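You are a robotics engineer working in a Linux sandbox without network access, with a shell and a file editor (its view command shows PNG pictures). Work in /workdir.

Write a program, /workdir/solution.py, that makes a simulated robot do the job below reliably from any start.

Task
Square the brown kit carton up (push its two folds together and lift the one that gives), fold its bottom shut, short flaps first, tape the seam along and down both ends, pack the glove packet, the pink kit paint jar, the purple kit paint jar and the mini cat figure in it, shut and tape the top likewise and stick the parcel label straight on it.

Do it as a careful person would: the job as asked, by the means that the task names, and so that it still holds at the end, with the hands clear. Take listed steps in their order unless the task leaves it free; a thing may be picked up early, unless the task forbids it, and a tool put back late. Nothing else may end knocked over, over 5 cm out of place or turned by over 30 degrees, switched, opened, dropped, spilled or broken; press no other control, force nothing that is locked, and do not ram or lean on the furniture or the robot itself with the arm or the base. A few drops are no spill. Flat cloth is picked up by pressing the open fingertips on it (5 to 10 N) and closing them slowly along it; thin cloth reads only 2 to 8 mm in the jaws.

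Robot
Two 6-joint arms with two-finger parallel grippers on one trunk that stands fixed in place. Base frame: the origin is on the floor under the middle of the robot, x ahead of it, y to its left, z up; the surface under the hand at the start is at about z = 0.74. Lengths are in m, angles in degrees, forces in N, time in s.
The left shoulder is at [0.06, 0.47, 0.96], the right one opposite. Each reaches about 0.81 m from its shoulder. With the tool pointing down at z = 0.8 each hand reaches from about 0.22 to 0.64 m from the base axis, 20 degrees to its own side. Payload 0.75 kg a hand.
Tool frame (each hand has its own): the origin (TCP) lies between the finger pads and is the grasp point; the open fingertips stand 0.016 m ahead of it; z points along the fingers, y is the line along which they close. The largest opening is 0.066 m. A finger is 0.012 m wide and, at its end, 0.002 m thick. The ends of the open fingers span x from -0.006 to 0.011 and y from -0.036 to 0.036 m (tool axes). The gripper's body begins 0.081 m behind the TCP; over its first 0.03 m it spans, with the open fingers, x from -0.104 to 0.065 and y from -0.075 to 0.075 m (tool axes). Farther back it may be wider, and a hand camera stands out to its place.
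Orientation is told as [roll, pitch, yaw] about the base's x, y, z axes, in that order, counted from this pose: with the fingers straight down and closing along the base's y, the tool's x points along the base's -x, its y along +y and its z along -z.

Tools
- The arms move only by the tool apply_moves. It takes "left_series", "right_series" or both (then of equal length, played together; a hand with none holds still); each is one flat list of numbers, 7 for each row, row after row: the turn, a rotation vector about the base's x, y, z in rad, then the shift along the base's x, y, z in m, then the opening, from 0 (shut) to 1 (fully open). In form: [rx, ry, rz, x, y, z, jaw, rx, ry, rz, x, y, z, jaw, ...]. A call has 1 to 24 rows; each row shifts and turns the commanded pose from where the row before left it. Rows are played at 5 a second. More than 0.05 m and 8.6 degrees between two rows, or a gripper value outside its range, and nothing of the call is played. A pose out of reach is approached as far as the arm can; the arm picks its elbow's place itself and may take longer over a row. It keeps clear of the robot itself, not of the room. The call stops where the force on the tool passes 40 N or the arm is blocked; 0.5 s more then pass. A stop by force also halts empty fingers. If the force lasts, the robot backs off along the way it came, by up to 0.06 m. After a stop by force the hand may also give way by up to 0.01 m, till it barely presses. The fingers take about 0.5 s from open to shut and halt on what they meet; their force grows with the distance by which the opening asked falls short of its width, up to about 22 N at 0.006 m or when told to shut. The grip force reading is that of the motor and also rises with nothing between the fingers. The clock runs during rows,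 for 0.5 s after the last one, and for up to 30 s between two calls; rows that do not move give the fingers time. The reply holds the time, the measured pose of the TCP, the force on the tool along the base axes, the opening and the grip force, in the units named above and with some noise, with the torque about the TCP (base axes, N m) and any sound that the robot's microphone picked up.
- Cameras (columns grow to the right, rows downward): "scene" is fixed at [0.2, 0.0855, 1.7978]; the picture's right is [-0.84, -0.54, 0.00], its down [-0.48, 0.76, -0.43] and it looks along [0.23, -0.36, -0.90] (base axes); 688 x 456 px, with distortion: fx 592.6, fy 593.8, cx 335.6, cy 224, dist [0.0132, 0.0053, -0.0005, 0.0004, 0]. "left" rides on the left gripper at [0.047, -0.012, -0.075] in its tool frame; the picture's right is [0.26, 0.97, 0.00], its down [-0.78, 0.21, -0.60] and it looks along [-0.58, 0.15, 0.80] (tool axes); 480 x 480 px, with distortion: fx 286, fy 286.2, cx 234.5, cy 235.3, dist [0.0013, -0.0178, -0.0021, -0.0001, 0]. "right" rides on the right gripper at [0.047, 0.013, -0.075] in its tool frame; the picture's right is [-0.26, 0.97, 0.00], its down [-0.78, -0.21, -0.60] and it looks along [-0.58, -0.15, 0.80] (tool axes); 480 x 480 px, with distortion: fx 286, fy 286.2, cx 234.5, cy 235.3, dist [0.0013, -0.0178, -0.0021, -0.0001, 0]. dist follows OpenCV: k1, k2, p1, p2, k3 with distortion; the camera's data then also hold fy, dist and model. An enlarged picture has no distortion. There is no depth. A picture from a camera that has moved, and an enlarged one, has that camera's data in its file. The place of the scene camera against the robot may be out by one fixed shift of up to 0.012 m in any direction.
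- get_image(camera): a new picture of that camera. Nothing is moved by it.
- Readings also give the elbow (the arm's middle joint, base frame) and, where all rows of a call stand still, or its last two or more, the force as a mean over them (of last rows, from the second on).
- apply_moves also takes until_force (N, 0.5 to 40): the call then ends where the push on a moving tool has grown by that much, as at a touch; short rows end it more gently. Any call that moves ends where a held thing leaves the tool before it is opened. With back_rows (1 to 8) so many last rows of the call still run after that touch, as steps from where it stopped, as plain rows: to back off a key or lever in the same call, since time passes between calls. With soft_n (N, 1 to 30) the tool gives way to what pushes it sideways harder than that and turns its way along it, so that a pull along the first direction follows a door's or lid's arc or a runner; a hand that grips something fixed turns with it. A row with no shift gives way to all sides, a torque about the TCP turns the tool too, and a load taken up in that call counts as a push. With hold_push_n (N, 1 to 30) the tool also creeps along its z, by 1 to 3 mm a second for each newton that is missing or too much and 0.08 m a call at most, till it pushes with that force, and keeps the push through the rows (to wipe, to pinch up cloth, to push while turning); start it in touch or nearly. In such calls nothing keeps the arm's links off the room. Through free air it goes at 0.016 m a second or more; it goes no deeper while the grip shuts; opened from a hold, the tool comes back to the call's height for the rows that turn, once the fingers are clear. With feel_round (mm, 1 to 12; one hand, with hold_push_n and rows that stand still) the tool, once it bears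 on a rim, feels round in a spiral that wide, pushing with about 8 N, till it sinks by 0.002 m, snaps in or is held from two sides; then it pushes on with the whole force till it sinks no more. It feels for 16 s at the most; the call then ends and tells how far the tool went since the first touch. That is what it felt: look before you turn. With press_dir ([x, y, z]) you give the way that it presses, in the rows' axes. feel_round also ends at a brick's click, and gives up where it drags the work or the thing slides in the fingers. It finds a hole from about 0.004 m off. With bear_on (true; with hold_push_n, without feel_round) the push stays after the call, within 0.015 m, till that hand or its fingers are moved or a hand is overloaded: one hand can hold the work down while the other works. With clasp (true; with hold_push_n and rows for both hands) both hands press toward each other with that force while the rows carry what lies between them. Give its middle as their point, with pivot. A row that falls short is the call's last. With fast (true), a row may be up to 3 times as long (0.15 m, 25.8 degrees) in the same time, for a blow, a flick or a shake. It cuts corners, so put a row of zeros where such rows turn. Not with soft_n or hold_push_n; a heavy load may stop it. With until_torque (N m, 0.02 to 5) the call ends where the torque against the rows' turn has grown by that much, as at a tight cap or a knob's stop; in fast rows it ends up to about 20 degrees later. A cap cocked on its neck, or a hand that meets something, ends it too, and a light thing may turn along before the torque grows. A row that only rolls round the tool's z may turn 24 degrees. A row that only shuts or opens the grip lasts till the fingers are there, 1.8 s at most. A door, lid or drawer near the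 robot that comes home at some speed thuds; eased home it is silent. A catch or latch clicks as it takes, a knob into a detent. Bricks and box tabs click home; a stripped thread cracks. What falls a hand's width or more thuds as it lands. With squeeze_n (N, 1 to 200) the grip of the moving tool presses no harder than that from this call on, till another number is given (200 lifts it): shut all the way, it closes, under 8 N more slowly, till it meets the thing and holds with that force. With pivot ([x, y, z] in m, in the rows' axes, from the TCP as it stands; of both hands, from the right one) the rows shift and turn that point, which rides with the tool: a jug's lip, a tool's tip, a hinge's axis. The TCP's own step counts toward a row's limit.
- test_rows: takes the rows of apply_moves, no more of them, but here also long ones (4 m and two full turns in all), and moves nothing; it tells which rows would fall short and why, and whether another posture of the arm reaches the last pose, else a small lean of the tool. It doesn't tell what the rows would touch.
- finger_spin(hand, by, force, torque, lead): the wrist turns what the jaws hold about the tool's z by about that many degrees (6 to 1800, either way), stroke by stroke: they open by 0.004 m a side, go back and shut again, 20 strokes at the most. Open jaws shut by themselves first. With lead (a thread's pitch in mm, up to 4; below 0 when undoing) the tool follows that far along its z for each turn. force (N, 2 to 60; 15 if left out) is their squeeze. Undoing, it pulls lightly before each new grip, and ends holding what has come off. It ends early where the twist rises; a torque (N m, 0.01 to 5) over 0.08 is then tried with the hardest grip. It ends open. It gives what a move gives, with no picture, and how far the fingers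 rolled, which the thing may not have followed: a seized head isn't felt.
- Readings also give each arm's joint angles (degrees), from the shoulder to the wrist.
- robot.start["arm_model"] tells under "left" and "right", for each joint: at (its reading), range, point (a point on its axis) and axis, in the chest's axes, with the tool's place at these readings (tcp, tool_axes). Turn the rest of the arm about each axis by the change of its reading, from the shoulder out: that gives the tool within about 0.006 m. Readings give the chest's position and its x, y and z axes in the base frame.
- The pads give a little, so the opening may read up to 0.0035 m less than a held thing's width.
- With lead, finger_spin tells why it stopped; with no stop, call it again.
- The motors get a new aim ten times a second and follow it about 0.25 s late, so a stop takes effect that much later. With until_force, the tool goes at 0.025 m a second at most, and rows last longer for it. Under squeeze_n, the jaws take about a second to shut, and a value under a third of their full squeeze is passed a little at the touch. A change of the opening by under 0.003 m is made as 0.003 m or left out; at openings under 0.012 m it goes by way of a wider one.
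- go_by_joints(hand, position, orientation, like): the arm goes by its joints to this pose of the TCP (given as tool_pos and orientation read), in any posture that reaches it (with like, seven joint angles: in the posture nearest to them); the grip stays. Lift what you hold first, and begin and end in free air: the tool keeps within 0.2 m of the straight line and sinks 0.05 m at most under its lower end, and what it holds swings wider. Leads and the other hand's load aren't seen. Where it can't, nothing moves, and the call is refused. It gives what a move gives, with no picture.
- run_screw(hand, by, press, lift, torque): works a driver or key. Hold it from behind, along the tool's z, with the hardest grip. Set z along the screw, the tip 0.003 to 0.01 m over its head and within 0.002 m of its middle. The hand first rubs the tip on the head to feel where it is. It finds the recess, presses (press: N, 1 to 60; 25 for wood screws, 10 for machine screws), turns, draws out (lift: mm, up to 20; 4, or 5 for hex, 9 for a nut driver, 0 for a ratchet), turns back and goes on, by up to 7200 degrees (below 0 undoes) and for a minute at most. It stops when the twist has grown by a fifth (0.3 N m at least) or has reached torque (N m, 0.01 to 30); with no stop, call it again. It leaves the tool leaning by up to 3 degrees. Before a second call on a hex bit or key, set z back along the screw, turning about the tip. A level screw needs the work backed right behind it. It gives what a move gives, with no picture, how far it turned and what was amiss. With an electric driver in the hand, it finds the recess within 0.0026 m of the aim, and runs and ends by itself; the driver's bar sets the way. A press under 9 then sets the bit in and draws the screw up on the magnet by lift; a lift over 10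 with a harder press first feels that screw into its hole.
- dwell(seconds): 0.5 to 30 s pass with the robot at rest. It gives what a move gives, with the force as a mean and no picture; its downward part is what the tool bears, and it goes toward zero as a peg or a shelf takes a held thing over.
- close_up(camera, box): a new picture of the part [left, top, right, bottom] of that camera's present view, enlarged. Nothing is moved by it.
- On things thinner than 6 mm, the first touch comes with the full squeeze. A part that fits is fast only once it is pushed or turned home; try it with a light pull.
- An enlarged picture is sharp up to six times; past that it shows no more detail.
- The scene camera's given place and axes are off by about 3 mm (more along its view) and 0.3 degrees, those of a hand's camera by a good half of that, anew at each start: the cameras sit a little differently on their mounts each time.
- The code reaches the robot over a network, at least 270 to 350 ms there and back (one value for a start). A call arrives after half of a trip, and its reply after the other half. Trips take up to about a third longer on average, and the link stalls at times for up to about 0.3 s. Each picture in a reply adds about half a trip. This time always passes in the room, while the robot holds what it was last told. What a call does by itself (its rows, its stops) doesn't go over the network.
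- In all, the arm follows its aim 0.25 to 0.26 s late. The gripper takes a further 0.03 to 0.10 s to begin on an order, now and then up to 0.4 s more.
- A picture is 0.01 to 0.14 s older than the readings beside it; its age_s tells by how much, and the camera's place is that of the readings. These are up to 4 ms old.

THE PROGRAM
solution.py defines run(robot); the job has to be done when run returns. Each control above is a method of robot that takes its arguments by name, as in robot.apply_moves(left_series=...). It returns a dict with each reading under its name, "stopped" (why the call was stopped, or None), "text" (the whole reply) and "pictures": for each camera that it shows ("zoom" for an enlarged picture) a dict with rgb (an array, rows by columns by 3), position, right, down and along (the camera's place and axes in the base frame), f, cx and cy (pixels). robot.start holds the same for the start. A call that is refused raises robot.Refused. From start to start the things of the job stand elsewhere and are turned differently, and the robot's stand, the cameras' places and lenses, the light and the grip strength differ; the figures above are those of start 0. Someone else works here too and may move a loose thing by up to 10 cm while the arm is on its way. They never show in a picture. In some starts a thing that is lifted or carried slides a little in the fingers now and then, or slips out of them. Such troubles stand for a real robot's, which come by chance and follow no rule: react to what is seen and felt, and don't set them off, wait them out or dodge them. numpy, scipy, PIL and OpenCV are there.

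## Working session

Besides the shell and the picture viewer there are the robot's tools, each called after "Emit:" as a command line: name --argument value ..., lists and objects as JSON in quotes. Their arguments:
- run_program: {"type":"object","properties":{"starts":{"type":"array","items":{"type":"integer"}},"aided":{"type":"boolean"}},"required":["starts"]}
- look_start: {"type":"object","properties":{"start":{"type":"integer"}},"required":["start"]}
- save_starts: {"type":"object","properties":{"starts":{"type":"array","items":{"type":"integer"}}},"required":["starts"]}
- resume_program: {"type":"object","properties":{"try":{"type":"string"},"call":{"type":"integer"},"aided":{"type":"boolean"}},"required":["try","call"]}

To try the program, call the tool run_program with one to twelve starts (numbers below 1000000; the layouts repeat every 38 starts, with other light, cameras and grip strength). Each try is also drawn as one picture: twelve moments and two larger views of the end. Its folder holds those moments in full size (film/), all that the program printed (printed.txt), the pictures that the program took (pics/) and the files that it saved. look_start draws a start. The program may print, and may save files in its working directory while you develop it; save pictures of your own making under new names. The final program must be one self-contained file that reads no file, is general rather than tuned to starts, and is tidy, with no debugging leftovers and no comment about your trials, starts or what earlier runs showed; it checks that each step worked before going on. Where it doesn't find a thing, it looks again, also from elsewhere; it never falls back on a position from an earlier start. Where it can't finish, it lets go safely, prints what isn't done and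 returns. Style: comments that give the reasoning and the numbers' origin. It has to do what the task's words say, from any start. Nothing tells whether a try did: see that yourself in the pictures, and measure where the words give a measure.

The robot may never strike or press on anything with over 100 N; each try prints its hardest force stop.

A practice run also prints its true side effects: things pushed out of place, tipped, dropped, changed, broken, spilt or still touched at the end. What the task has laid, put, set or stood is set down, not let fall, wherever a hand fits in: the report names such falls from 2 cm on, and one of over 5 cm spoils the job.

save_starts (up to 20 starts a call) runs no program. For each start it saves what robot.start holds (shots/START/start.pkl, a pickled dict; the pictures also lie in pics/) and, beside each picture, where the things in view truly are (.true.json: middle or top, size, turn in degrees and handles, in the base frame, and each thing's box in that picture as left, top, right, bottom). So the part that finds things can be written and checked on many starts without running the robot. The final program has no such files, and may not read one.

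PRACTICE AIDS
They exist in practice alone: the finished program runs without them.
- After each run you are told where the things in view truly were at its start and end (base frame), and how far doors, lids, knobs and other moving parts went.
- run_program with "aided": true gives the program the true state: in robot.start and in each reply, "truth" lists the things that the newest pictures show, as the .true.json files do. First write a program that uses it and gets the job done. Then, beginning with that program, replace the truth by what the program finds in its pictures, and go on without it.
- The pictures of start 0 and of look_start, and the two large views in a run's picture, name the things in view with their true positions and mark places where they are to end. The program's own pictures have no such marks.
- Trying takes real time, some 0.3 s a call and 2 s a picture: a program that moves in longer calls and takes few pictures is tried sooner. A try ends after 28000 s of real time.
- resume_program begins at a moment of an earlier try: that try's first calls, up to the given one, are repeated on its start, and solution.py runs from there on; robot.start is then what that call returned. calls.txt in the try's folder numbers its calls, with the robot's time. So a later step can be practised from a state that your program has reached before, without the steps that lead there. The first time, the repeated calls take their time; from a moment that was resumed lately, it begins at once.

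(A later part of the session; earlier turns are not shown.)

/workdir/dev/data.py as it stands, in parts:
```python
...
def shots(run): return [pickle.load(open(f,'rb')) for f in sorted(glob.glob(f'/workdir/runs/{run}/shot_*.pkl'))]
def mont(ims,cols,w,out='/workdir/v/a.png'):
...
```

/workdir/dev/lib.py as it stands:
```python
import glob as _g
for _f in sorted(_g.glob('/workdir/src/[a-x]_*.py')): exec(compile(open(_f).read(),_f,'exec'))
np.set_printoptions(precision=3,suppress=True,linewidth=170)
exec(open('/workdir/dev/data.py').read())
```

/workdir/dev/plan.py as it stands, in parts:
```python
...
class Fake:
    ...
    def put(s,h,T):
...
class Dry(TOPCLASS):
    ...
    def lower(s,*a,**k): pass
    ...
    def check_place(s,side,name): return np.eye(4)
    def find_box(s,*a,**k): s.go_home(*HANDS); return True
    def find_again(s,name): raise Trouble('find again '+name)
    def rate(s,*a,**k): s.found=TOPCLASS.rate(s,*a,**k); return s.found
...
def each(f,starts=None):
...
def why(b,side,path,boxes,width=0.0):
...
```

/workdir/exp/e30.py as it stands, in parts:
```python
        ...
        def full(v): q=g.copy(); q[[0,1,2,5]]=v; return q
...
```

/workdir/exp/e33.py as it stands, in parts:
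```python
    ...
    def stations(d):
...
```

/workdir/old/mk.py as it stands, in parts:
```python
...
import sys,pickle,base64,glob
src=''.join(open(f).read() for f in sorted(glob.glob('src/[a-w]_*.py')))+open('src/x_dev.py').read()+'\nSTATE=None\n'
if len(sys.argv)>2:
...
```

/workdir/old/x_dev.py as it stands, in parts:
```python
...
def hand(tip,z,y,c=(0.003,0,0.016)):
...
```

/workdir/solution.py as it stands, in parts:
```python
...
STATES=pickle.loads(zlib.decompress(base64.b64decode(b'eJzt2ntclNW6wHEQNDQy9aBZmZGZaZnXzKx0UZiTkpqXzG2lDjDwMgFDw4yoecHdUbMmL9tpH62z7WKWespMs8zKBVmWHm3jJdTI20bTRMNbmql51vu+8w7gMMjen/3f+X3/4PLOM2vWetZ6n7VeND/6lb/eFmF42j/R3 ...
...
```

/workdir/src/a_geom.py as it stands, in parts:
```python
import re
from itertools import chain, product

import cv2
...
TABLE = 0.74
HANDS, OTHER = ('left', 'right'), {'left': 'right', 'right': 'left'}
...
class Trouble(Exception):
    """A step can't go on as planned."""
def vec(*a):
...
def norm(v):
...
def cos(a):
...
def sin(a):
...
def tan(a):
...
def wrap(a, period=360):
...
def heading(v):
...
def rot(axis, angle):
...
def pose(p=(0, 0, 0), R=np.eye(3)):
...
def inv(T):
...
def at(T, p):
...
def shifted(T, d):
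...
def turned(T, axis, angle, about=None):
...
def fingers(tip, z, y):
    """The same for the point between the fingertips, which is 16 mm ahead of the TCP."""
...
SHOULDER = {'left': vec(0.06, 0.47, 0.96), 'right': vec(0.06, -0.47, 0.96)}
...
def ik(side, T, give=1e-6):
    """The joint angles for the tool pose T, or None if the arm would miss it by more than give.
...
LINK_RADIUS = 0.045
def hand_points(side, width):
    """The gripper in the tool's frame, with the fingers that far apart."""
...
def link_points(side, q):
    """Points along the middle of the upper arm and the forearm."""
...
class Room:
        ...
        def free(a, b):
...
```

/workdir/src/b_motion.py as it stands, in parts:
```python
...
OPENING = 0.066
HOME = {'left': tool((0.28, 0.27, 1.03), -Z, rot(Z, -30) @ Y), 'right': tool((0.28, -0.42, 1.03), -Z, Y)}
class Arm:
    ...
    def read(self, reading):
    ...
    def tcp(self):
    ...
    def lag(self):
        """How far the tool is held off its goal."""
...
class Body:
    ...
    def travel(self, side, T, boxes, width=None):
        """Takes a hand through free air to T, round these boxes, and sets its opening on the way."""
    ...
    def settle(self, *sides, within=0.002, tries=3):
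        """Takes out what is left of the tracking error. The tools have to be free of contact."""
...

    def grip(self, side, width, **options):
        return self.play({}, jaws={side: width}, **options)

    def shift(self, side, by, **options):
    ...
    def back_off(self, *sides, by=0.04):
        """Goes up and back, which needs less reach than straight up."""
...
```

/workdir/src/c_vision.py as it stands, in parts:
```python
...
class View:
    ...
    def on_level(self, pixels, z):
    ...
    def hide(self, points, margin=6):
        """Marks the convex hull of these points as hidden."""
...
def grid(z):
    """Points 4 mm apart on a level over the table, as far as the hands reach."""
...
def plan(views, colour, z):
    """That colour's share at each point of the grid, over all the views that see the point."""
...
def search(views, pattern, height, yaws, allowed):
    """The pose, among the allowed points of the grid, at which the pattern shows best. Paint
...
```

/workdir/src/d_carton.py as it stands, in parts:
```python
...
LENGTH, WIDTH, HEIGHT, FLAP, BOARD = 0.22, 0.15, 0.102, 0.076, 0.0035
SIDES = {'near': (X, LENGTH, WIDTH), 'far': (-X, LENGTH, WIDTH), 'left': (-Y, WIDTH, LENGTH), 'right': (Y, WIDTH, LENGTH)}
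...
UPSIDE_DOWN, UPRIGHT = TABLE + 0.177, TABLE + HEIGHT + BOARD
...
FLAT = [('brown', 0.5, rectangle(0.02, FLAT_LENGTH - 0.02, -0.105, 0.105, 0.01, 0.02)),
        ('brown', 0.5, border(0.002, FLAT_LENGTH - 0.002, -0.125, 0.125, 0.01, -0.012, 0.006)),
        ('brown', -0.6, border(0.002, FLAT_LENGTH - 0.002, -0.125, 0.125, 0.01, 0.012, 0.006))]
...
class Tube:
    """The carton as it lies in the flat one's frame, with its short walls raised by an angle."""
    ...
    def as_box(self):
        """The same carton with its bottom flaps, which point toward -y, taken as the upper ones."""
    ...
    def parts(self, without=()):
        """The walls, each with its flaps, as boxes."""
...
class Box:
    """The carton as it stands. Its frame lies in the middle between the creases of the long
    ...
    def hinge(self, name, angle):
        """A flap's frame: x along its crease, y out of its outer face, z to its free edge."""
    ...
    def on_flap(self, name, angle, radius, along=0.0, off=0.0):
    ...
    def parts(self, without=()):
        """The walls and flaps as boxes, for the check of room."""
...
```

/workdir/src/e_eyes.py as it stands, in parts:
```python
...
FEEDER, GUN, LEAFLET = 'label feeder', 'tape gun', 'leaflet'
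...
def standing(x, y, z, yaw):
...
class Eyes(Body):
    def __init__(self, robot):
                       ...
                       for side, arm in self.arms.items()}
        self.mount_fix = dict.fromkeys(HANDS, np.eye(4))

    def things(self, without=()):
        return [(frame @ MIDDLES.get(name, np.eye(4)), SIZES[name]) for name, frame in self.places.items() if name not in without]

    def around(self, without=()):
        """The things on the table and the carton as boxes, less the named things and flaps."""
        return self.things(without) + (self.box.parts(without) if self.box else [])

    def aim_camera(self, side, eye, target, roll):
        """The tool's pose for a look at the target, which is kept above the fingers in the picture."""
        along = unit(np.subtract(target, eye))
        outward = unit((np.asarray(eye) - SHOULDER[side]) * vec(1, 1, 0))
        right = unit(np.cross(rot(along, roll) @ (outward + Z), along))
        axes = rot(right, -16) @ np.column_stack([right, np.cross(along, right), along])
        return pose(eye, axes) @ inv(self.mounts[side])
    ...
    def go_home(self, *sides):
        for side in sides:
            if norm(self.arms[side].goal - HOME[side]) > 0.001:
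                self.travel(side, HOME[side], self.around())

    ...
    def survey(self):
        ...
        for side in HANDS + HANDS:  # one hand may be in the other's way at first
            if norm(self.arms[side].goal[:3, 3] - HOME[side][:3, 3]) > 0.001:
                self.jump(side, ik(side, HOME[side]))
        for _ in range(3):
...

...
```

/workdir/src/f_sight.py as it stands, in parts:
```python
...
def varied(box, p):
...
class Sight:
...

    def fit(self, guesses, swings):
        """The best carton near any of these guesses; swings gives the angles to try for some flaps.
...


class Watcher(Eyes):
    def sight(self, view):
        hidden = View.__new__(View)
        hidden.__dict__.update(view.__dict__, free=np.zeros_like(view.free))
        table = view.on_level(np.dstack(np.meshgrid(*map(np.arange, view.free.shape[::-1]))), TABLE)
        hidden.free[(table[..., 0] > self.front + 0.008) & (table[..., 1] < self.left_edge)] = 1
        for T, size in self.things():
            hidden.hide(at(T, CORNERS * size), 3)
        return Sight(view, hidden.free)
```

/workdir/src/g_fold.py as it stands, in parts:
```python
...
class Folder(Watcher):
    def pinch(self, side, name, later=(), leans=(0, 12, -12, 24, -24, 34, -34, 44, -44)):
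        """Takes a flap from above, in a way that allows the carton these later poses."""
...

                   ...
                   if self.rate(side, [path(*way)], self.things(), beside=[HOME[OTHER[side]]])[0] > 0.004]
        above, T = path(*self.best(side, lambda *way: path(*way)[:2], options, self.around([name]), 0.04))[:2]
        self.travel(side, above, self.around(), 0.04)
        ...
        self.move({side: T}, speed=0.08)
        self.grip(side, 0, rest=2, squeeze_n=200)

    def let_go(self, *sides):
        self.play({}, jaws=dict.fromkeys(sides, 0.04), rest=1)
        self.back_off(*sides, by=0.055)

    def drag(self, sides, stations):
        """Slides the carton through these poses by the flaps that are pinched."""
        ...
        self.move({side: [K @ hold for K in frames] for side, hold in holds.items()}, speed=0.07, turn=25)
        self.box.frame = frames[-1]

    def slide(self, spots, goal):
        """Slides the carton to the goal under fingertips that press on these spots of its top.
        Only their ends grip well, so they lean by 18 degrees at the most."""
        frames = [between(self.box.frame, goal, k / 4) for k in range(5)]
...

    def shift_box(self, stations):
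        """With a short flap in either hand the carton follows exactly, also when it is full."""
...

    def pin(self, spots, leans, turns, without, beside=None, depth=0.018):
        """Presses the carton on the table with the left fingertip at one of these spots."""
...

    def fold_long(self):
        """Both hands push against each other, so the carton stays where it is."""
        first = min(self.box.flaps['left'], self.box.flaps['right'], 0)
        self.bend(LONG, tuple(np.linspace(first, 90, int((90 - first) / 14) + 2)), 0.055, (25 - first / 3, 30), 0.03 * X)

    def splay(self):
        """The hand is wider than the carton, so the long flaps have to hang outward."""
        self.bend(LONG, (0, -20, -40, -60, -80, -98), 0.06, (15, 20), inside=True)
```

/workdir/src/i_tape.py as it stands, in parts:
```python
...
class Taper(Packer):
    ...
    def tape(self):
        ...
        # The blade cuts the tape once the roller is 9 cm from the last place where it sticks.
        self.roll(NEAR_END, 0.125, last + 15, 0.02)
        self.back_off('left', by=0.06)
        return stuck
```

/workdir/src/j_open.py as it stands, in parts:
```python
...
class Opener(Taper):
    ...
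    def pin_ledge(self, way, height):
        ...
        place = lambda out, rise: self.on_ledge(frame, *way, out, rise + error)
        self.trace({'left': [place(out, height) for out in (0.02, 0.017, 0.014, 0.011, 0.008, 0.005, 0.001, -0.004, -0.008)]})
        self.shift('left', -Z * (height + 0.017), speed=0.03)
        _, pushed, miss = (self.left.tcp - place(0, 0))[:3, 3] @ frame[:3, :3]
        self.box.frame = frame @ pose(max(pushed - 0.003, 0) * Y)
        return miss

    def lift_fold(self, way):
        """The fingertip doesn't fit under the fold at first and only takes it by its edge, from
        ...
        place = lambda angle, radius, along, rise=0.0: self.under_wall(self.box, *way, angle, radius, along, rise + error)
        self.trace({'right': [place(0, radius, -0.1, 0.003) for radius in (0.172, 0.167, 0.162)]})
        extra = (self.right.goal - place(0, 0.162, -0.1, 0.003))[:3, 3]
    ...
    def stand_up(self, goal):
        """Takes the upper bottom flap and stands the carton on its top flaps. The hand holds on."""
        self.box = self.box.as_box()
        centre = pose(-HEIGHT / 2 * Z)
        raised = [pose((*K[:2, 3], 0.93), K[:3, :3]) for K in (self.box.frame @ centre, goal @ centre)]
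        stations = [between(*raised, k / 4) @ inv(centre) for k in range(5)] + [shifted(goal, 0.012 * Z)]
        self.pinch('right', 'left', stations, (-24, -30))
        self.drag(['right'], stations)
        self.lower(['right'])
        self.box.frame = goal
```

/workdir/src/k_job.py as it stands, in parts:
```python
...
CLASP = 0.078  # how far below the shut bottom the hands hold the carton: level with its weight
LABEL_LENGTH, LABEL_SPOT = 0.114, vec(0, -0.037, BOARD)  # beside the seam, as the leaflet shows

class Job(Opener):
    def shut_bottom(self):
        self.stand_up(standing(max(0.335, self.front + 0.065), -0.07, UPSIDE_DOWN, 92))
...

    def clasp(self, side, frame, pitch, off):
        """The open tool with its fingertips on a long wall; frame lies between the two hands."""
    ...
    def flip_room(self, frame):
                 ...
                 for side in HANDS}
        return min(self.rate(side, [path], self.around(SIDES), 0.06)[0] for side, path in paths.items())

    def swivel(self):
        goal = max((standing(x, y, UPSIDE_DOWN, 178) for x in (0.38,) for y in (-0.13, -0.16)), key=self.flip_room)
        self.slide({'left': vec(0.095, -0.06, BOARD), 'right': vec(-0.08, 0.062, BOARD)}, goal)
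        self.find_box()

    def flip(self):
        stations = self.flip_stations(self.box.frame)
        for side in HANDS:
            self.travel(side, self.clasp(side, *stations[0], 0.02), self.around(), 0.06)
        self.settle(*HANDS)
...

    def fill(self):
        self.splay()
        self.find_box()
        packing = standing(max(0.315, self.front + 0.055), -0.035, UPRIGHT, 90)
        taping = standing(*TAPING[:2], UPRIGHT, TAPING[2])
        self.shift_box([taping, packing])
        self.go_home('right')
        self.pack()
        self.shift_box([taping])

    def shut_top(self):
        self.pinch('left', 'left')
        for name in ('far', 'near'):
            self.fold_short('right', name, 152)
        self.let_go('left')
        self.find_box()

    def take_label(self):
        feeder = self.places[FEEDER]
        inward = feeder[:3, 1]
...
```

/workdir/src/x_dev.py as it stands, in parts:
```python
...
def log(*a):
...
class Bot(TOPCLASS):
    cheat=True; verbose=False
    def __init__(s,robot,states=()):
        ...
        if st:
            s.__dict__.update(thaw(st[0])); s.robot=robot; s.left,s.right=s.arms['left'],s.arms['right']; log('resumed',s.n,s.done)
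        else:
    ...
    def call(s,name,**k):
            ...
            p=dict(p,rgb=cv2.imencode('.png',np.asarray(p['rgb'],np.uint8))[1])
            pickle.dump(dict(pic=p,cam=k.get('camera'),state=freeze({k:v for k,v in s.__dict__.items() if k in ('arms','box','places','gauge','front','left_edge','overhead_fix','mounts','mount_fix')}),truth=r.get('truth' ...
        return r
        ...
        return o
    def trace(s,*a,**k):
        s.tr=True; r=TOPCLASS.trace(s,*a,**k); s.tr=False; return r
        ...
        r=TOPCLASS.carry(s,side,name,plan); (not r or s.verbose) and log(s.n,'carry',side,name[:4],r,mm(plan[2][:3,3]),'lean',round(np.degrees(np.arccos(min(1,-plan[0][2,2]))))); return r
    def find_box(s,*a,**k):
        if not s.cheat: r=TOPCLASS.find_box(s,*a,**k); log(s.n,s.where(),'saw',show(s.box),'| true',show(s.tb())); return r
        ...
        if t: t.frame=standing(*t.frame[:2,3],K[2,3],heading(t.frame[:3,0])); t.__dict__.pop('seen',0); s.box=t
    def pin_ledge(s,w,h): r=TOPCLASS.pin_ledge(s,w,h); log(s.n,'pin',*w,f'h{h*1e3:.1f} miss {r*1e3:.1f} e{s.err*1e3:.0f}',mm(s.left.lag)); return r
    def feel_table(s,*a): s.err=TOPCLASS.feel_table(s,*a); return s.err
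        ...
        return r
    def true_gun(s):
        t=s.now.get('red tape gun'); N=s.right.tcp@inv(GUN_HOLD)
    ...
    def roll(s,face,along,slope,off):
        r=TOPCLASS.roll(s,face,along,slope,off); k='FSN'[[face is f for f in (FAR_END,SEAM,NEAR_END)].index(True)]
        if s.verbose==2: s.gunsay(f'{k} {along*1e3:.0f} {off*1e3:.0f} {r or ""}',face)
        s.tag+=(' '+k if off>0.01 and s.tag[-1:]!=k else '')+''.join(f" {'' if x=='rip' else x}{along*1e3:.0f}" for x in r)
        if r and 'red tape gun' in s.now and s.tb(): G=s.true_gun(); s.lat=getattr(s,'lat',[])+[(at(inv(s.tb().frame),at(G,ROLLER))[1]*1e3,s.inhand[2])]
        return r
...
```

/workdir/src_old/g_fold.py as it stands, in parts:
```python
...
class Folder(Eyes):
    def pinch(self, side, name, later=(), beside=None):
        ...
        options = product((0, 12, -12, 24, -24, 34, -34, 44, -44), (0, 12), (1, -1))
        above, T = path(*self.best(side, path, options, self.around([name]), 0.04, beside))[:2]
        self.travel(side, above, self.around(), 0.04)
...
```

View /workdir/v/a.png

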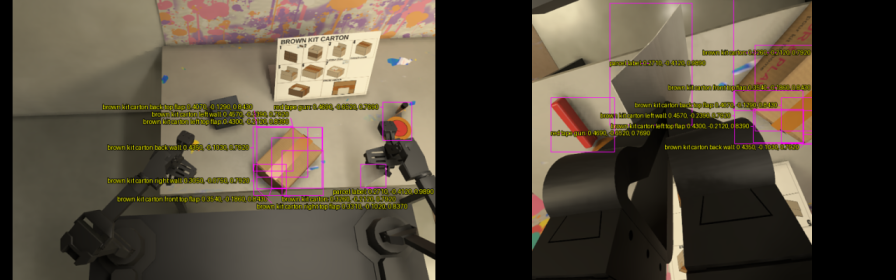

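```bash
cd /workdir; cp -r src /tmp/src_b103; python3 - <<'EOF'
import re
def sub(f,a,b,n=1):
    s=open(f).read(); assert a in s,(f,a); open(f,'w').write(s.replace(a,b) if n==0 else s.replace(a,b,n))
def cut(f,a,b,new):
    s=open(f).read(); i=s.index(a); j=s.index(b,i) if b else len(s); open(f,'w').write(s[:i]+new+s[j:])
B,E,F,G,I,J,K='src/b_motion.py src/e_eyes.py src/f_sight.py src/g_fold.py src/i_tape.py src/j_open.py src/k_job.py'.split()
cut(B,'    def trace','    def grip','''    def trace(self, paths, most=None, speed=0.05):
        """Follows paths under a light load: each step adds what the tool fell short by in the
        one before, up to about 10 N, so that the force stays small where something is in the way."""
        extra = {side: np.zeros(3) for side in paths}
        for poses in zip(*paths.values()):
            if not self.move({side: shifted(T, extra[side]) for side, T in zip(paths, poses)}, speed=speed):
                return False
            for side, T in zip(paths, poses):
                extra[side] = extra[side] + 0.8 * (T[:3, 3] - self.arms[side].tcp[:3, 3])
                extra[side] *= min(1, (most or np.clip(10 / self.arms[side].stiffness, 0.012, 0.025)) / max(norm(extra[side]), 1e-9))
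        return True

''')
sub(E,"        self.mount_fix = dict.fromkeys(HANDS, np.eye(4))\n",'''        self.mount_fix = dict.fromkeys(HANDS, np.eye(4))
        self.homes = {side: self.choose_home(side) for side in HANDS}

    def choose_home(self, side):
        """Where the scene camera looks over an arm, that arm waits turned outward."""
        work = np.array(list(product(np.arange(0.26, 0.6, 0.05), np.arange(-0.28, 0.06, 0.05), (TABLE, 0.98))))
        sight = cKDTree(np.linspace(work, self.overhead.T[:3, 3], 50).reshape(-1, 3))

        def clear(T):
            return min(sight.query(at(T, hand_points(side, OPENING)))[0].min(),
                       sight.query(link_points(side, ik(side, T)))[0].min() - LINK_RADIUS, 0.025)

        turns = (0, 25, 50, 75, 100) if side == 'left' else (0, -25, -50, -75)
        return max((turned(HOME[side], Z, turn, SHOULDER[side]) for turn in turns), key=clear)
''')
for f in (E,G,I):
    s=open(f).read(); s=s.replace("HOME[side])\n","self.homes[side])\n").replace("goal - HOME[side]","goal - self.homes[side]").replace("HOME[side], self.around","self.homes[side], self.around").replace("HOME[side][:3, 3]","self.homes[side][:3, 3]").replace("ik(side, HOME[side])","ik(side, self.homes[side])").replace("[HOME[","[self.homes["); open(f,'w').write(s)
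cut(F,'class Watcher',None,'''class Watcher(Eyes):
    def sight(self, view):
        plain = copy(view)
        x, y, _ = view.on_level(np.dstack(np.meshgrid(*map(np.arange, view.free.shape[::-1]))), TABLE).transpose(2, 0, 1)
        plain.free = np.float32((x > self.front + 0.008) & (y < self.left_edge))
        for T, size in self.things():
            plain.hide(at(T, CORNERS * size), 3)
        return Sight(view, plain.free)

    def find_box(self, **swings):
        """Finds the carton near its supposed place; it looks wider if that fails, and again if it
        has moved far. swings gives the angles at which the flaps that were just folded may stand."""
        self.go_home(*HANDS)
        wider, tube = 0, isinstance(self.box, Tube)
        for _ in range(4):
            middle = at(self.box.frame, (0.15, 0, 0.03) if tube else 0 * X)
            view = self.look_down(middle, (0.27 if tube else 0.22) + 0.1 * wider)
            sight, guesses = self.sight(view), [self.box]
            if tube:
                yaws = heading(self.box.frame[:3, 0]) + np.arange(-75, 76, 5)
                flat = search([view], FLAT, TABLE, yaws, np.linalg.norm(grid(TABLE) - self.box.frame[:3, 3], axis=-1) < 0.35)
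                guesses = [Tube(self.box.frame, 88), Tube(self.box.frame), Tube(flat)]
            if wider:
                guesses += [varied(guesses[0], (0, 0, turn, 0, 0, 0, 0, 0)) for turn in (-50, -25, 25, 50)]
            box = sight.fit(guesses, swings)
            if not sight.believes(box):
                wider += 1
                continue
            old, self.box = self.box, box
            if not wider and norm((box.frame - old.frame)[:3, 3]) < 0.06:
                return
            wider = 0
        raise Trouble('the carton is not to be seen as it should stand')
''')
sub(F,"    def fit(self",'''    def believes(self, box):
        """True fits show at least 0.6 for the edges, or 1 when the carton stands."""
        return self.area(box.parts()) > 0.2 and self.edges(box.parts()) > (0.45 if isinstance(box, Tube) else 0.7)

    def fit(self''')
sub('src/a_geom.py',"import re\n","import re\nfrom copy import copy\n")
sub(G,'''    def pinch(self, side, name, later=(), leans=(0, 12, -12, 24, -24, 34, -34, 44, -44)):''','''    def insist(self, step, done, fault, tries=3, **swings):
        """Does a step until the carton is seen to be as wanted. If the step breaks off, the hands
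        let go, and it begins anew from what is then seen."""
        for _ in range(tries):
            if done():
                return
            try:
                step()
            except Trouble as trouble:
                self.report(f'Trying again, as {trouble}.')
                self.withdraw()
            self.find_box(**swings)
        if not done():
            raise Trouble(fault)

    def report(self, text):
        print(text)

    def withdraw(self):
        """Frees the empty hands from the carton, and puts the gun back."""
        for side, arm in self.arms.items():
            if not len(arm.load) and norm(arm.goal - self.homes[side]) > 0.001:
                self.let_go(side)

    def pinch(self, side, name, later=(), leans=(0, 12, -12, 24, -24, 34, -34, 44, -44), beside=None):''')
sub(G,"options, self.around([name]), 0.04))[:2]","options, self.around([name]), 0.04, beside))[:2]")
sub(G,"        self.grip(side, 0, rest=2, squeeze_n=200)\n",'''        self.grip(side, 0, rest=2, squeeze_n=200)
        self.check_pinch(side)

    def check_pinch(self, side):
        if not 0.0015 < self.arms[side].width < 0.007:
            raise Trouble(f'the {side} hand does not hold the flap')
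''')
sub(G,"        self.box.frame = frames[-1]\n\n    def slide","        self.box.frame = frames[-1]\n        for side in sides:\n            self.check_pinch(side)\n\n    def slide")
cut(G,'    def shift_box','    def pin(','''    def off_place(self, goal):
        """How far the carton's corners are from where they should be."""
        corners = CORNERS * (LENGTH, WIDTH, 0)
        return np.linalg.norm(at(self.box.frame, corners) - at(goal, corners), axis=1).max()

    def place_box(self, *stations):
        """With an upright short flap in either hand the carton follows exactly, also when it is
        full. Once they are folded, one hand takes it by a long flap."""
        def step():
            hands = SHORT if max(self.box.flaps[name] for name in SHORT.values()) < 30 else {self.holder(): self.holder()}
            way = stations if self.off_place(stations[-1]) > 0.08 else stations[-1:]
            for side, name in hands.items():
                self.pinch(side, name, way)
            self.drag(hands, way)
            self.let_go(*hands)

        self.insist(step, lambda: self.off_place(stations[-1]) < 0.027, 'the carton cannot be brought to its place')

    def holder(self):
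        """The right hand can't get outside its flap when that hangs outward."""
        return 'right' if self.box.flaps['right'] > -30 else 'left'

    def plan_stroke(self, side, name, angles, radius, leans, along=0 * X, inside=False, leeway=0.0, beside=None):
        """The poses in which shut fingers turn a flap through these angles, after one that is clear of it.

        A fingertip doesn't slide on the board, so it follows the arc of one point of the flap.
        leans gives how far the finger leans outward at the first and at the last angle."""
        axes, out = self.box.frame[:3, :3], SIDES[name][0]

        def poses(more, aside, turn, over, some=angles[::3] + angles[-1:]):
            path = []
            for angle in some:
                share = np.clip((angle - angles[0]) / (angles[-1] - angles[0]) * 1.4 - 0.4, 0, 1)
                lean = leans[0] + more + share * (leans[1] - leans[0] - more)
                # A flap that hangs outward meets the finger's flank, 25 degrees off its axis, with its edge.
                off = -BOARD if inside else (FLAP - radius) * tan(max(25 - lean - angle, 0))
                tip = self.box.on_flap(name, angle, radius, np.cross(out, Z) @ along + leeway * np.tanh(over), off)
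                down = Z + out * tan(lean) + np.cross(out, Z) * tan(aside)
                path.append(fingers(tip, -axes @ down, axes @ rot(Z, turn) @ X))
            return [shifted(path[0], self.box.hinge(name, max(angles[0], 0))[:3, 1] * (-0.025 if inside else 0.03))] + path

        options = product((0, 10), (0, 15, -15, 30, -30, 40, -40), range(0, 360, 45), [0])
        boxes = self.around(LONG if name in LONG else [name])
        return poses(*self.best(side, poses, options, boxes, 0, beside, (0, 4, 10, 0.3)), angles)

    def bend(self, strokes):
        for side, stroke in strokes.items():
            self.travel(side, stroke[0], self.around(), 0)
        self.settle(*strokes)
        self.trace({side: stroke[1:] + stroke[-1:] for side, stroke in strokes.items()})

    def unbend(self, strokes, flaps):
        """Holds the flaps till their creases have set, and lets them spring back against the fingers."""
        self.call('dwell', seconds=8)
        for side, name in flaps.items():
            _, out, up = at(inv(self.box.hinge(name, 0)) @ self.arms[side].tcp, (0.003, 0, 0.016))
            angle = wrap(heading([up, -out]) + np.degrees(BOARD / np.hypot(out, up)) - 30) + 30
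            self.box.flaps[name] = np.sign(angle) * (abs(angle) - 17) / 1.445  # measured on these creases
        self.move({side: stroke[:-1][-5:][::-2] for side, stroke in strokes.items()}, speed=0.08)
        self.back_off(*strokes, by=0.02)

    def fold(self, side, name, *how, **more):
        strokes = {side: self.plan_stroke(side, name, *how, **more)}
        self.bend(strokes)
        self.unbend(strokes, {side: name})

    def fold_short(self, side, name, last, along=0 * X):
        # The finger leans outward to clear the upright flap's edge, and ends upright inside.
        first = min(self.box.flaps[name] - 5, 60)
        angles = [angle for angle in (0, 15, 30, 42, 54, 64, 72, 80, 88, 100, 115, 130, 142, last) if angle > first - 8]
        self.fold(side, name, angles, 0.046, (15, -8), along, leeway=0.03 - 0.6 * norm(along))

''')
cut(G,'    def fold_long',None,'''    def fold_long(self):
        """The carton is too light to stay put. So one hand holds its flap while the other folds
        its own, and that one then keeps the carton down for the first."""
        strokes, second = {}, self.holder()
        for side in HANDS:
            first = min(self.box.flaps[side], 0)
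            angles = list(np.linspace(first, 90, int((90 - first) / 14) + 2))
            strokes[side] = self.plan_stroke(side, side, angles, 0.055, (25 - first / 3, 30), 0.03 * X,
                                             beside=strokes.get('left', [self.homes['right']]))
        first = OTHER[second]
        self.pinch(second, second, beside=strokes[first])
        self.bend({first: strokes[first]})
        self.lower([first], 3, 0.015)
        self.box.flaps[first] = 90
        self.let_go(second)
        self.bend({second: strokes[second]})
        self.unbend(strokes, LONG)

    def splay(self):
        """The hand is wider than the carton, so the long flaps have to hang outward. Both hands
        pull against each other."""
        strokes = {}
        for side in HANDS:
            strokes[side] = self.plan_stroke(side, side, [0, -20, -40, -60, -80, -98], 0.06, (15, 20), inside=True, beside=strokes.get('left'))
        self.bend(strokes)
        self.unbend(strokes, LONG)


''')
# taping
sub(I,"        self.roll(NEAR_END, 0.125, last + 15, 0.02)\n",'''        away = lambda up, aside, more: [shifted(self.gun_on(NEAR_END, up, last + more, 0.025), aside * self.box.frame[:3, 1])]
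        cuts = [(up, aside, more) for up, aside in ((0.11, 0), (0.08, 0.07), (0.04, 0.1)) for more in (0, 15, 30)]
        self.move({'right': away(*self.best('right', away, cuts, self.things(), self.right.width))}, speed=0.08)
''')
sub(J,"0.001, -0.004, -0.008)]})","0.001, -0.004, -0.008)]}, 0.012)")
sub(J,"(0.172, 0.167, 0.162)]})","(0.172, 0.167, 0.162)]}, 0.012)")
cut(K,'    def shut_bottom','    def clasp','''    def short_shut(self, *names):
        """The long flaps jam on short ones that rest at 86 degrees or less."""
        return min(self.box.flaps[name] for name in names) > 88

    def begin_bottom(self):
        if isinstance(self.box, Tube):
            self.stand_up(standing(max(0.335, self.front + 0.065), -0.07, UPSIDE_DOWN, 92))
        else:
            self.pinch('right', 'left')
        if self.box.flaps['near'] < 30:
            # Pushed next to the wall that is held, the first flap squares the carton instead of shearing it.
            self.box.frame = self.box.frame @ pose(-X * sin(self.box.skew) * WIDTH / 2)
            self.box.skew = 0
            self.fold('left', 'near', [0, 15, 30, 45, 60, 75, 90, 100], 0.063, (15, 5), -0.055 * Y)
        self.fold_short('left', 'near', 162, -0.03 * Y)
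        self.let_go('right')

    def shut_bottom(self):
        def far():
            self.pinch('left', 'right', leans=(-24, -12, -34))
            self.fold_short('right', 'far', 157)
            self.let_go('left')

        self.insist(self.begin_bottom, lambda: isinstance(self.box, Box) and self.short_shut('near'), 'a short bottom flap does not stay shut')
        self.insist(far, lambda: self.short_shut('far'), 'a short bottom flap does not stay shut')
        self.place_box(standing(*TAPING[:2], UPSIDE_DOWN, TAPING[2]))

    def seal(self):
        self.insist(self.fold_long, lambda: min(self.box.flaps[name] for name in LONG) > 37, 'the long flaps do not fold',
                    **dict.fromkeys(LONG, range(-70, 80, 4)))
        self.take_gun()
        self.hold_seam()
        self.tape()
        self.return_gun()
        self.find_box(**dict.fromkeys(LONG, range(30, 91, 4)))

''')
cut(K,'    def swivel','    def flip(self)','''    def swivel(self):
        def step():
            goal = max((standing(0.38, y, UPSIDE_DOWN, 178) for y in (-0.13, -0.16)), key=self.flip_room)
            self.slide({'left': vec(0.095, -0.06, BOARD), 'right': vec(-0.08, 0.062, BOARD)}, goal)

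        self.insist(step, lambda: abs(wrap(heading(self.box.frame[:3, 0]) - 178)) < 10 and self.flip_room(self.box.frame) > 0.003,
                    'there is no room to turn the carton over')

''')
cut(K,'    def fill','    def take_label','''    def fill(self):
        self.insist(self.splay, lambda: max(self.box.flaps[name] for name in LONG) < -35, 'the long flaps do not hang outward',
                    **dict.fromkeys(LONG, range(-72, 5, 4)))
        taping = standing(*TAPING[:2], UPRIGHT, TAPING[2])
        self.place_box(taping, standing(max(0.315, self.front + 0.055), -0.035, UPRIGHT, 90))
        self.pack()
        self.place_box(taping)

    def shut_top(self):
        def step():
            self.pinch('left', 'left')
            for name in ('far', 'near'):
                if not self.short_shut(name):
                    self.fold_short('right', name, 152)
            self.let_go('left')

        self.insist(step, lambda: self.short_shut('far', 'near'), 'a short top flap does not stay shut')

''')
sub(K,"vec(0, -0.037, BOARD)","vec(0, -0.028, BOARD)")
sub(J,"        self.box = self.box.as_box()\n        centre","        tube, self.box = self.box, self.box.as_box()\n        centre")
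sub(J,"        self.pinch('right', 'left', stations, (-24, -30))\n","""        try:
            self.pinch('right', 'left', stations, (-24, -30))
        except Trouble:
            self.box = tube
            raise
""")
sub(J,"        self.box.frame = frame @ pose(max(pushed - 0.003, 0) * Y)\n","""        self.box.frame = frame @ pose(max(pushed - 0.003, 0) * Y)
        # It takes about 5 N to keep the carton from sliding away from the other hand.
        self.shift('left', -Z * np.clip(0.014 - self.left.lag[2], 0, 0.01), speed=0.03)
""")
X_='src/x_dev.py'
sub(X_,"cheat=True; verbose=False","cheat=False; verbose=False")
sub(X_,"log('resumed',s.n,s.done)","log('resumed',s.n); s.__dict__.setdefault('homes',{h:s.choose_home(h) for h in HANDS})")
cut(X_,"    def find_box","    def pin_ledge",'''    def report(s,t): log(s.n,'RETRY',t,traceback.format_exc().count('') and '>'.join(f.name for f in traceback.extract_tb(sys.exc_info()[2])[1:]))
    def find_box(s,**k):
        K=s.box.frame; est=dict(getattr(s.box,'flaps',{}))
        try: TOPCLASS.find_box(s,**k)
        finally:
            t=s.tb(); b=s.box; e=''
            if t:
                m=FLAT_MIDDLE if isinstance(b,Tube) else 0*X; d=(at(b.frame,m)-at(t.frame,m))[:2]; h=wrap(heading(b.frame[:3,0])-heading(t.frame[:3,0]))
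                if norm(d)>0.003 or abs(h)>1.2: e+=f' ERR{mm(d)},{h:.1f}'
                e+=''.join(f' {n[0]}~{b.flaps[n]:.0f}' for n in est if abs(b.flaps[n]-t.flaps[n])>5)+(f' a~{b.angle:.0f}' if not est and abs(b.angle-t.angle)>5 else '')
                d=(t.frame-K)[:2,3]; h=wrap(heading(t.frame[:3,0])-heading(K[:3,0]))
                if norm(d)>0.008 or abs(h)>3: e+=f' moved{mm(d)},{h:.0f}'
            log(s.n,s.where().replace('>insist','').split('>')[-1][:9],show(t)+e)
    def unbend(s,st,fl):
        t=s.tb(); TOPCLASS.unbend(s,st,fl)
        if s.verbose: log(s.n,'unbend',*[f'{n} est {abs(s.box.flaps[n])*1.445+17:.0f} true {t.flaps[n] if t else 0:.0f}' for n in fl.values()])
''')
sub(X_,"'mounts','mount_fix')","'mounts','mount_fix','homes')")
cut(X_,"    def pinch(s","    def true_gun","")
sub(X_,"        if s.verbose==2: s.gunsay","        if k in str(s.verbose): s.gunsay")
sub(X_,"        if r and 'red tape gun'","        if r and off<0.01 and 'red tape gun'")
EOF
cat > exp/f9.py <<'EOF'
def run(robot):
    b=Bot(robot,STATES); b.verbose='N'
    if 'take_label' not in b.done: b.steps('seal_top'); return
    def snap(): 
        for c in ('left','right'): b.call('get_image',camera=c)
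        b.look_down(b.box.frame[:3,3],0.1); t=b.now.get('parcel label'); log(b.n,t and (mm(at(inv(b.box.frame)@b.gauge,t['centre'])),t['tilt']),[mm(at(inv(b.box.frame)@a.tcp,(0.003,0,0.016))) for a in (b.left,b.right)])
    class B2(Bot):
        def move(s,*a,**k):
            r=Bot.move(s,*a,**k); snap(); return r
    b.__class__=B2; LABEL_SPOT[1]=-0.037; b.stick_label()
EOF
python3 dev/mk.py exp/f9.py 103_start8 shut_top 103_start8 take_label; sed -i 's/def find_box(s,\*a,\*\*k): s.go_home/def report(s,t): raise Trouble(t)\n    def check_pinch(s,side): pass\n    def find_box(s,*a,**k): s.go_home/' dev/plan.py; OMP_NUM_THREADS=1 python3 /tmp/p4.py 1 7 14 21 32
```

```text
resume runs/103_start8 call 608
resume runs/103_start8 call 729
1 pinch.r30 plan_s.l16 plan_s.l5 pinch.l30 plan_s.r7 pinch.r30 plan_s.l16 plan_s.r16 pinch.r30 hold_s.l30 pin.l10 tape.r30 slide.l12 slide.r30 slide.l20 slide.r30 slide.l29 slide.r30 TROUBLE there is no room to turn the carton over in swivel>insist [286 calls 1466 rows 7s]
7 pinch.r21 plan_s.l16 plan_s.l5 pinch.l30 plan_s.r7 pinch.r30 plan_s.l16 plan_s.r16 pinch.r30 hold_s.l30 pin.l10 tape.r30 slide.l12 slide.r30 slide.l20 slide.r30 slide.l29 slide.r30 TROUBLE there is no room to turn the carton over in swivel>insist [323 calls 1485 rows 9s]
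14 pinch.r30 plan_s.l16 plan_s.l5 pinch.l30 plan_s.r7 pinch.r30 plan_s.l16 plan_s.r16 pinch.r30 hold_s.l30 pin.l10 tape.r30 slide.l12 slide.r30 slide.l20 slide.r30 slide.l29 slide.r30 TROUBLE there is no room to turn the carton over in swivel>insist [307 calls 1531 rows 8s]
21 pinch.r24 plan_s.l16 plan_s.l5 pinch.l30 plan_s.r7 pinch.r30 plan_s.l16 plan_s.r16 pinch.r30 hold_s.l30 pin.l10 tape.r30 slide.l12 slide.r30 slide.l20 slide.r30 slide.l29 slide.r30 TROUBLE there is no room to turn the carton over in swivel>insist [271 calls 1275 rows 7s]
32 pinch.r19 plan_s.l16 plan_s.l5 pinch.l30 plan_s.r7 pinch.r30 plan_s.l16 plan_s.r16 pinch.r30 hold_s.l30 pin.l10 tape.r30 slide.l12 slide.r30 slide.l20 slide.r30 slide.l29 slide.r30 TROUBLE there is no room to turn the carton over in swivel>insist [343 calls 1834 rows 9s]
```

```bash
cd /workdir; cat > /tmp/p5.py <<'EOF'
exec(open('/workdir/dev/plan.py').read())
b=Dry(7); b.clear_table(); b.box=Box(standing(0.38,-0.13,UPSIDE_DOWN,178)); b.box.flaps=dict.fromkeys(SIDES,90)
for y in (-0.10,-0.13,-0.16,-0.19):
    print(y,[mm(b.flip_room(standing(x,y,UPSIDE_DOWN,178))) for x in (0.36,0.38,0.40)],end=' ')
    b.box.frame=standing(0.38,y,UPSIDE_DOWN,178); print(mm(b.flip_room(b.box.frame)))
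st=b.flip_stations(b.box.frame)
for side in HANDS: print(why(b,side,[b.clasp(side,K,p,0) for K,p in st[::3]]+[b.clasp(side,*st[-1],0.03)],b.things(),0.06))
EOF
python3 /tmp/p5.py
```

```text
-0.1 [-1, -1, -1] -2
-0.13 [-2, -2, -2] -2
-0.16 [-2, -2, -2] -2
-0.19 [-2, -2, -2] -2
s32 a18 g100#-7[-2, 30, 16] q[48, 54, 79, 116, 49, 42]
   s50 a55 g100#-7[-2, 30, 16] q[47, 45, 80, 112, 44, 36]
   s45 a55 g93#-7[-104, 11, -97] q[48, 47, 81, 125, 51, -21]
   s36 a55 g100#-7[-2, 30, 16] q[45, 52, 74, 115, 58, -58]
   s41 a55 g100#-7[-2, 30, 16] q[45, 49, 71, 103, 53, -92]
   s29 a51 g98#-7[10, 75, -106] q[47, 56, 77, 115, 49, -137]
   s35 a51 g94#-7[10, 75, -106] q[45, 53, 84, 115, 52, -140]
s68 a18 g84#-6[-25, -15, -200] q[-2, 36, 128, 87, 78, 17]
   s94 a55 g100#-7[-2, 30, 16] q[-2, 22, 128, 87, 79, 16]
   s82 a55 g100#-7[-2, 30, 16] q[-2, 26, 129, 93, 85, -35]
   s70 a55 g100#-7[-2, 30, 16] q[-2, 30, 122, 87, 91, -77]
   s81 a55 g100#-7[-2, 30, 16] q[-2, 25, 121, 81, 85, -116]
   s26 a51 g82#-6[25, 30, -200] q[-2, 37, 125, 87, 78, -162]
   s26 a51 g63#-6[25, 30, -200] q[-7, 37, 125, 82, 80, -162]
```

Emit:
resume_program --try "103_start8" --call 729 --aided true

```text
start 8: the program ran to its end; ended at 1389 s after 30 calls; force stops 0; side effects: pk label is still touched; picture: runs/106_start8/film.png
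truly, at the start (base frame, m): glove packet middle [0.405, -0.028, 0.753], turned -121.0 degrees; brown kit carton inside top [0.39, -0.263, 0.818], turned -78.0 degrees; kit paint jar middle [0.345, 0.146, 0.765], turned -37.0 degrees; kit paint jar middle [0.453, 0.15, 0.765], turned 31.0 degrees; mini cat figure middle [0.544, -0.041, 0.778], turned -8.0 degrees; parcel label middle [0.585, 0.077, 0.815], turned -78.0 degrees; brown kit carton left wall middle [0.426, -0.219, 0.748], turned to 2.0 degrees (shut 90.0, open 0.0); brown kit carton back wall middle [0.465, -0.4, 0.751], turned to 178.0 degrees (shut 90.0, open 0.0); brown kit carton front top flap middle [0.52, -0.234, 0.742], turned to 0.0 degrees (shut 90.0, open 0.0); brown kit carton left top flap middle [0.509, -0.201, 0.748], turned to 0.0 degrees (shut 90.0, open 0.0); brown kit carton front bottom flap middle [0.346, -0.272, 0.742], turned to 0.0 degrees (shut 90.0, open 0.0); brown kit carton left bottom flap middle [0.343, -0.237, 0.748], turned to 0.0 degrees (shut 90.0, open 0.0); brown kit carton back top flap middle [0.552, -0.381, 0.751], turned to 0.0 degrees (shut 90.0, open 0.0); brown kit carton back bottom flap middle [0.378, -0.419, 0.751], turned to 0.0 degrees (shut 90.0, open 0.0); leaflet middle [0.78, -0.342, 0.873], turned -87.0 degrees; red tape gun middle [0.463, -0.647, 0.769], turned 7.0 degrees
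truly, at the end (base frame, m): brown kit carton middle [0.326, -0.211, 0.792], turned 133.0 degrees; kit paint jar middle [0.41, -0.127, 0.769], turned -129.0 degrees; parcel label middle [0.265, -0.412, 0.989], turned 10.0 degrees; brown kit carton front top flap middle [0.354, -0.185, 0.843], turned to 90.3 degrees (shut 90.0, open 0.0); brown kit carton left top flap middle [0.429, -0.212, 0.839], turned to 90.5 degrees (shut 90.0, open 0.0); brown kit carton left wall middle [0.457, -0.239, 0.792], turned to 87.6 degrees (shut 90.0, open 0.0); brown kit carton back top flap middle [0.406, -0.128, 0.843], turned to 90.4 degrees (shut 90.0, open 0.0); brown kit carton right top flap middle [0.331, -0.102, 0.837], turned to 93.0 degrees (shut 90.0, open 0.0); brown kit carton left bottom flap middle [0.429, -0.212, 0.745], turned to 89.7 degrees (shut 90.0, open 0.0); red tape gun middle [0.469, -0.652, 0.769], turned 4.0 degrees; brown kit carton right wall middle [0.304, -0.075, 0.792], turned to 87.6 degrees (shut 90.0, open 0.0); brown kit carton back wall middle [0.434, -0.102, 0.792], turned to 92.4 degrees (shut 90.0, open 0.0)
truly, parts that move: brown kit carton left wall turns from 90 (shut) to 0 (open) degrees: 2 at the start, 2 to 135 on the way, 87.6 at the end; brown kit carton back wall turns from 90 (shut) to 0 (open) degrees: 178 at the start, 45 to 178 on the way, 92.4 at the end; brown kit carton front top flap turns from 90 (shut) to 0 (open) degrees: 0 at the start, -100.5 to 90.4 on the way, 90.3 at the end; brown kit carton left top flap turns from 90 (shut) to 0 (open) degrees: 0 at the start, -5.9 to 149.2 on the way, 90.5 at the end; brown kit carton front bottom flap turns from 90 (shut) to 0 (open) degrees: 0 at the start, -7.9 to 90.6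 on the way, 90 at the end; brown kit carton left bottom flap turns from 90 (shut) to 0 (open) degrees: 0 at the start, 0 to 158.3 on the way, 89.7 at the end; brown kit carton back top flap turns from 90 (shut) to 0 (open) degrees: 0 at the start, -101.5 to 90.4 on the way, 90.4 at the end; brown kit carton back bottom flap turns from 90 (shut) to 0 (open) degrees: 0 at the start, -3.9 to 90.5 on the way, 90 at the end
```

```bash
cd /workdir; sed -i 's/self.rate(side, \[path\], self.around(SIDES), 0.06)/self.rate(side, [path], self.things(), 0.06)/' src/k_job.py; cat runs/106_start8/log.txt | cut -c1-150; cat > /tmp/v1.py <<'EOF'
exec(open('/workdir/dev/lib.py').read())
S=shots('106_start8'); D=lambda s:cv2.imdecode(s['pic']['rgb'],1)
mont([D(S[i]) for i in (0,1,2,3,4,5,6,7,8)],3,400)
EOF
python3 /tmp/v1.py
```

```text
resumed 729
737 ([0, -39, 8], 179) [[40, -36, 7], [-119, 253, 174]]
743 ([-1, -40, 8], 179) [[38, -36, 8], [-23, -38, 2]]
748 ([1, -40, 0], 180) [[71, -38, 10], [-22, -39, 2]]
752 ([1, -40, 0], 180) [[130, -38, 33], [-22, -39, 2]]
757 ([68, -32, 37], 131) [[131, -38, 35], [46, -37, 53]]
```

View /workdir/v/a.png

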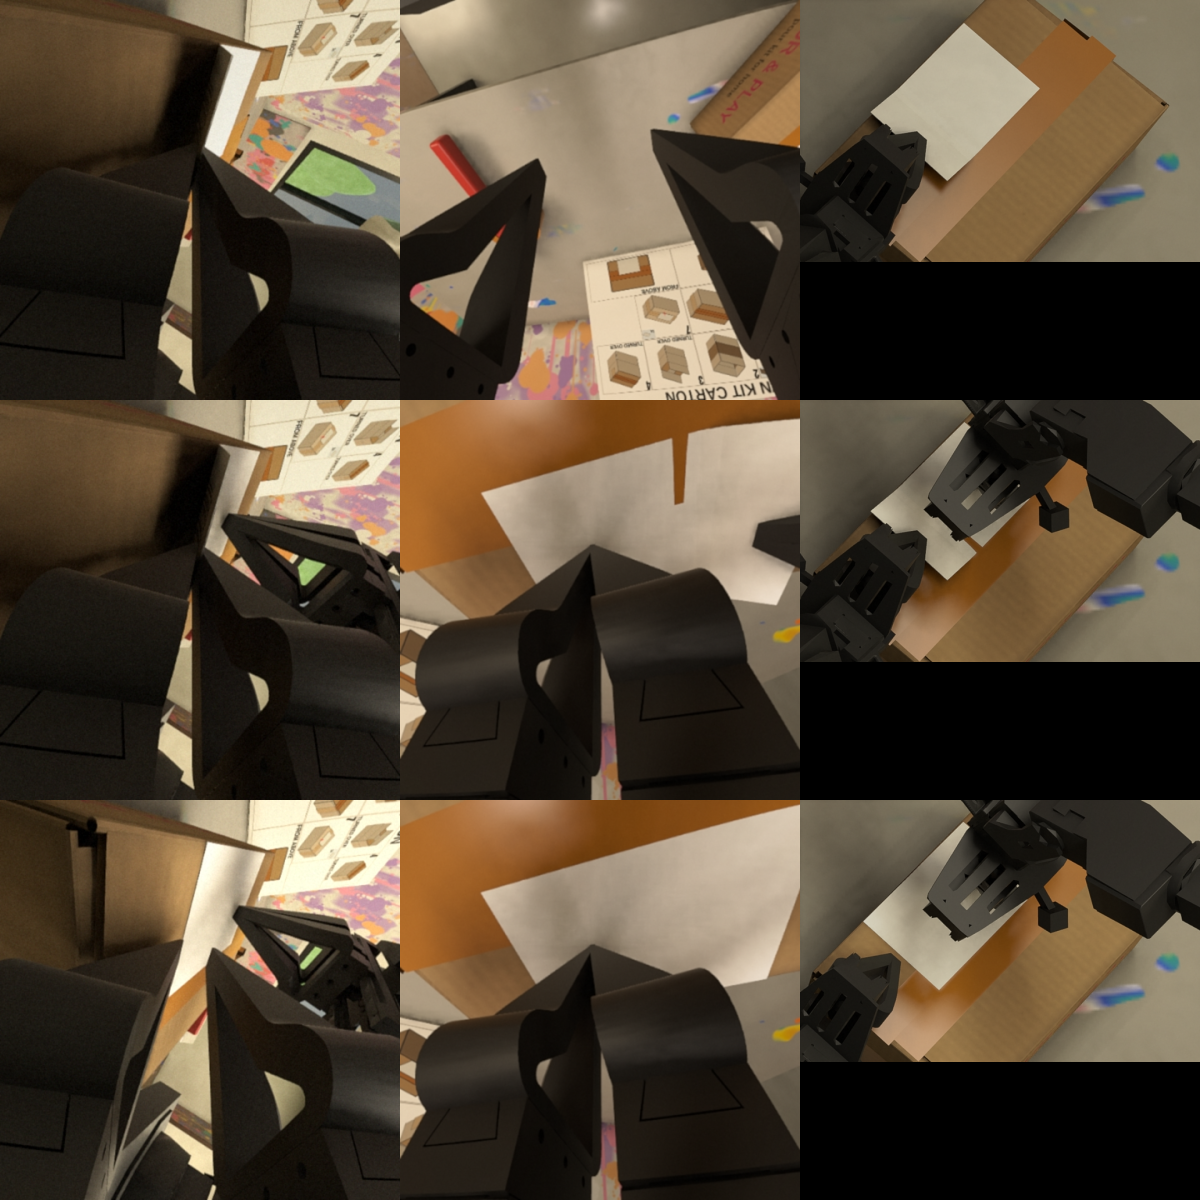

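```bash
cd /workdir; cat > /tmp/p6.py <<'EOF'
exec(open('/workdir/dev/plan.py').read())
def f(b):
    for n in HOLDS: b.places.pop(n)
    b.box=Box(standing(*TAPING[:2],UPRIGHT,131)); b.box.flaps=dict.fromkeys(SIDES,90); F=b.places[FEEDER]
    def path(tilt,sign,aside):
        T=F@turned(fingers((0,0.016-LABEL_LENGTH/2,0),Y*cos(tilt)-Z*sin(tilt),sign*Z),Z,aside,(0,0.016-LABEL_LENGTH/2,0)); return [shifted(T,-0.04*T[:3,2]),T]
    o=[]
    for side in HANDS:
      o+=[side[0]]
      for aside in (0,20,-20,40,-40):
        o.append(mm(b.rate(side,[path(t,s,aside) for t in (20,30) for s in (1,-1)],b.around([FEEDER]),0.025)[0]))
    if o[1]<14: return f'{mm(F[:2,3])} {heading(F[:3,1]):.0f} {o} '+why(b,'left',path(30,1,0)[:1],b.around([FEEDER]),0.025)
    return ''
each(f)
EOF
OMP_NUM_THREADS=1 python3 /tmp/p6.py | grep -v '^[0-9]*   \[' | sed 's/\[0 calls.*//'; cat /tmp/p2.py
```

```text
3  [515, -9] 12 ['l', -2, -1000, 5, -1000, 20, 'r', -2, -2, -1, -2, -1000] s17 a55 g-1#-3[-28, -52, -98] q[70, 61, 50, -64, 73, 15] 
16  [413, 189] 8 ['l', 12, 29, 14, 30, 30, 'r', -1000, -1000, -1000, 23, -1000] s88 a12 g100#-10[-2, 12, 16] q[74, 26, 124, -81, 60, 56] 
17  [527, 53] 29 ['l', -1000, -1000, 23, -1000, 30, 'r', -1, -1000, 10, -1, -1000] ik 
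22  [609, 170] -26 ['l', 9, 30, 30, 30, 30, 'r', -1000, -1000, -1000, -1000, -1000] s9 a55 g100#-10[-2, 12, 16] q[31, 29, 117, -170, 27, 84] 
30  [474, 6] 32 ['l', -1000, -1000, -2, -1000, 2, 'r', -2, -2, -2, -2, -1] ik 
37  [594, 123] 36 ['l', -1000, -1000, 30, -1000, 30, 'r', 9, 9, -1000, -1000, -1000] ik 
exec(open('/workdir/dev/plan.py').read())
def f(b):
    for n in list(HOLDS): b.places.pop(n)
    K=b.box.frame; c=lambda K:at(K,(0.185,0,0))[:2]; S=[]
    sl=b.slide
    def slide(spots,goal): S.append((len(spots),r3(c(goal)-c(b.box.frame),2),round(heading(goal[:3,0])-heading(b.box.frame[:3,0])))); sl(spots,goal)
    b.slide=slide; pl=b.pin_ledge; b.pin_ledge=lambda w:pl(w) or True
    b.square_up(); G=b.box.frame; b.box.angle=2
    return f"{S} ledge {r3(at(G,LEDGE)[:2],2)} yaw {heading(G[:3,0]):.0f} swing {mm(b.swing_room(G))} {[np.round(x,3).tolist() for x in b.plan_opening(b.box)]}"
each(f)
```

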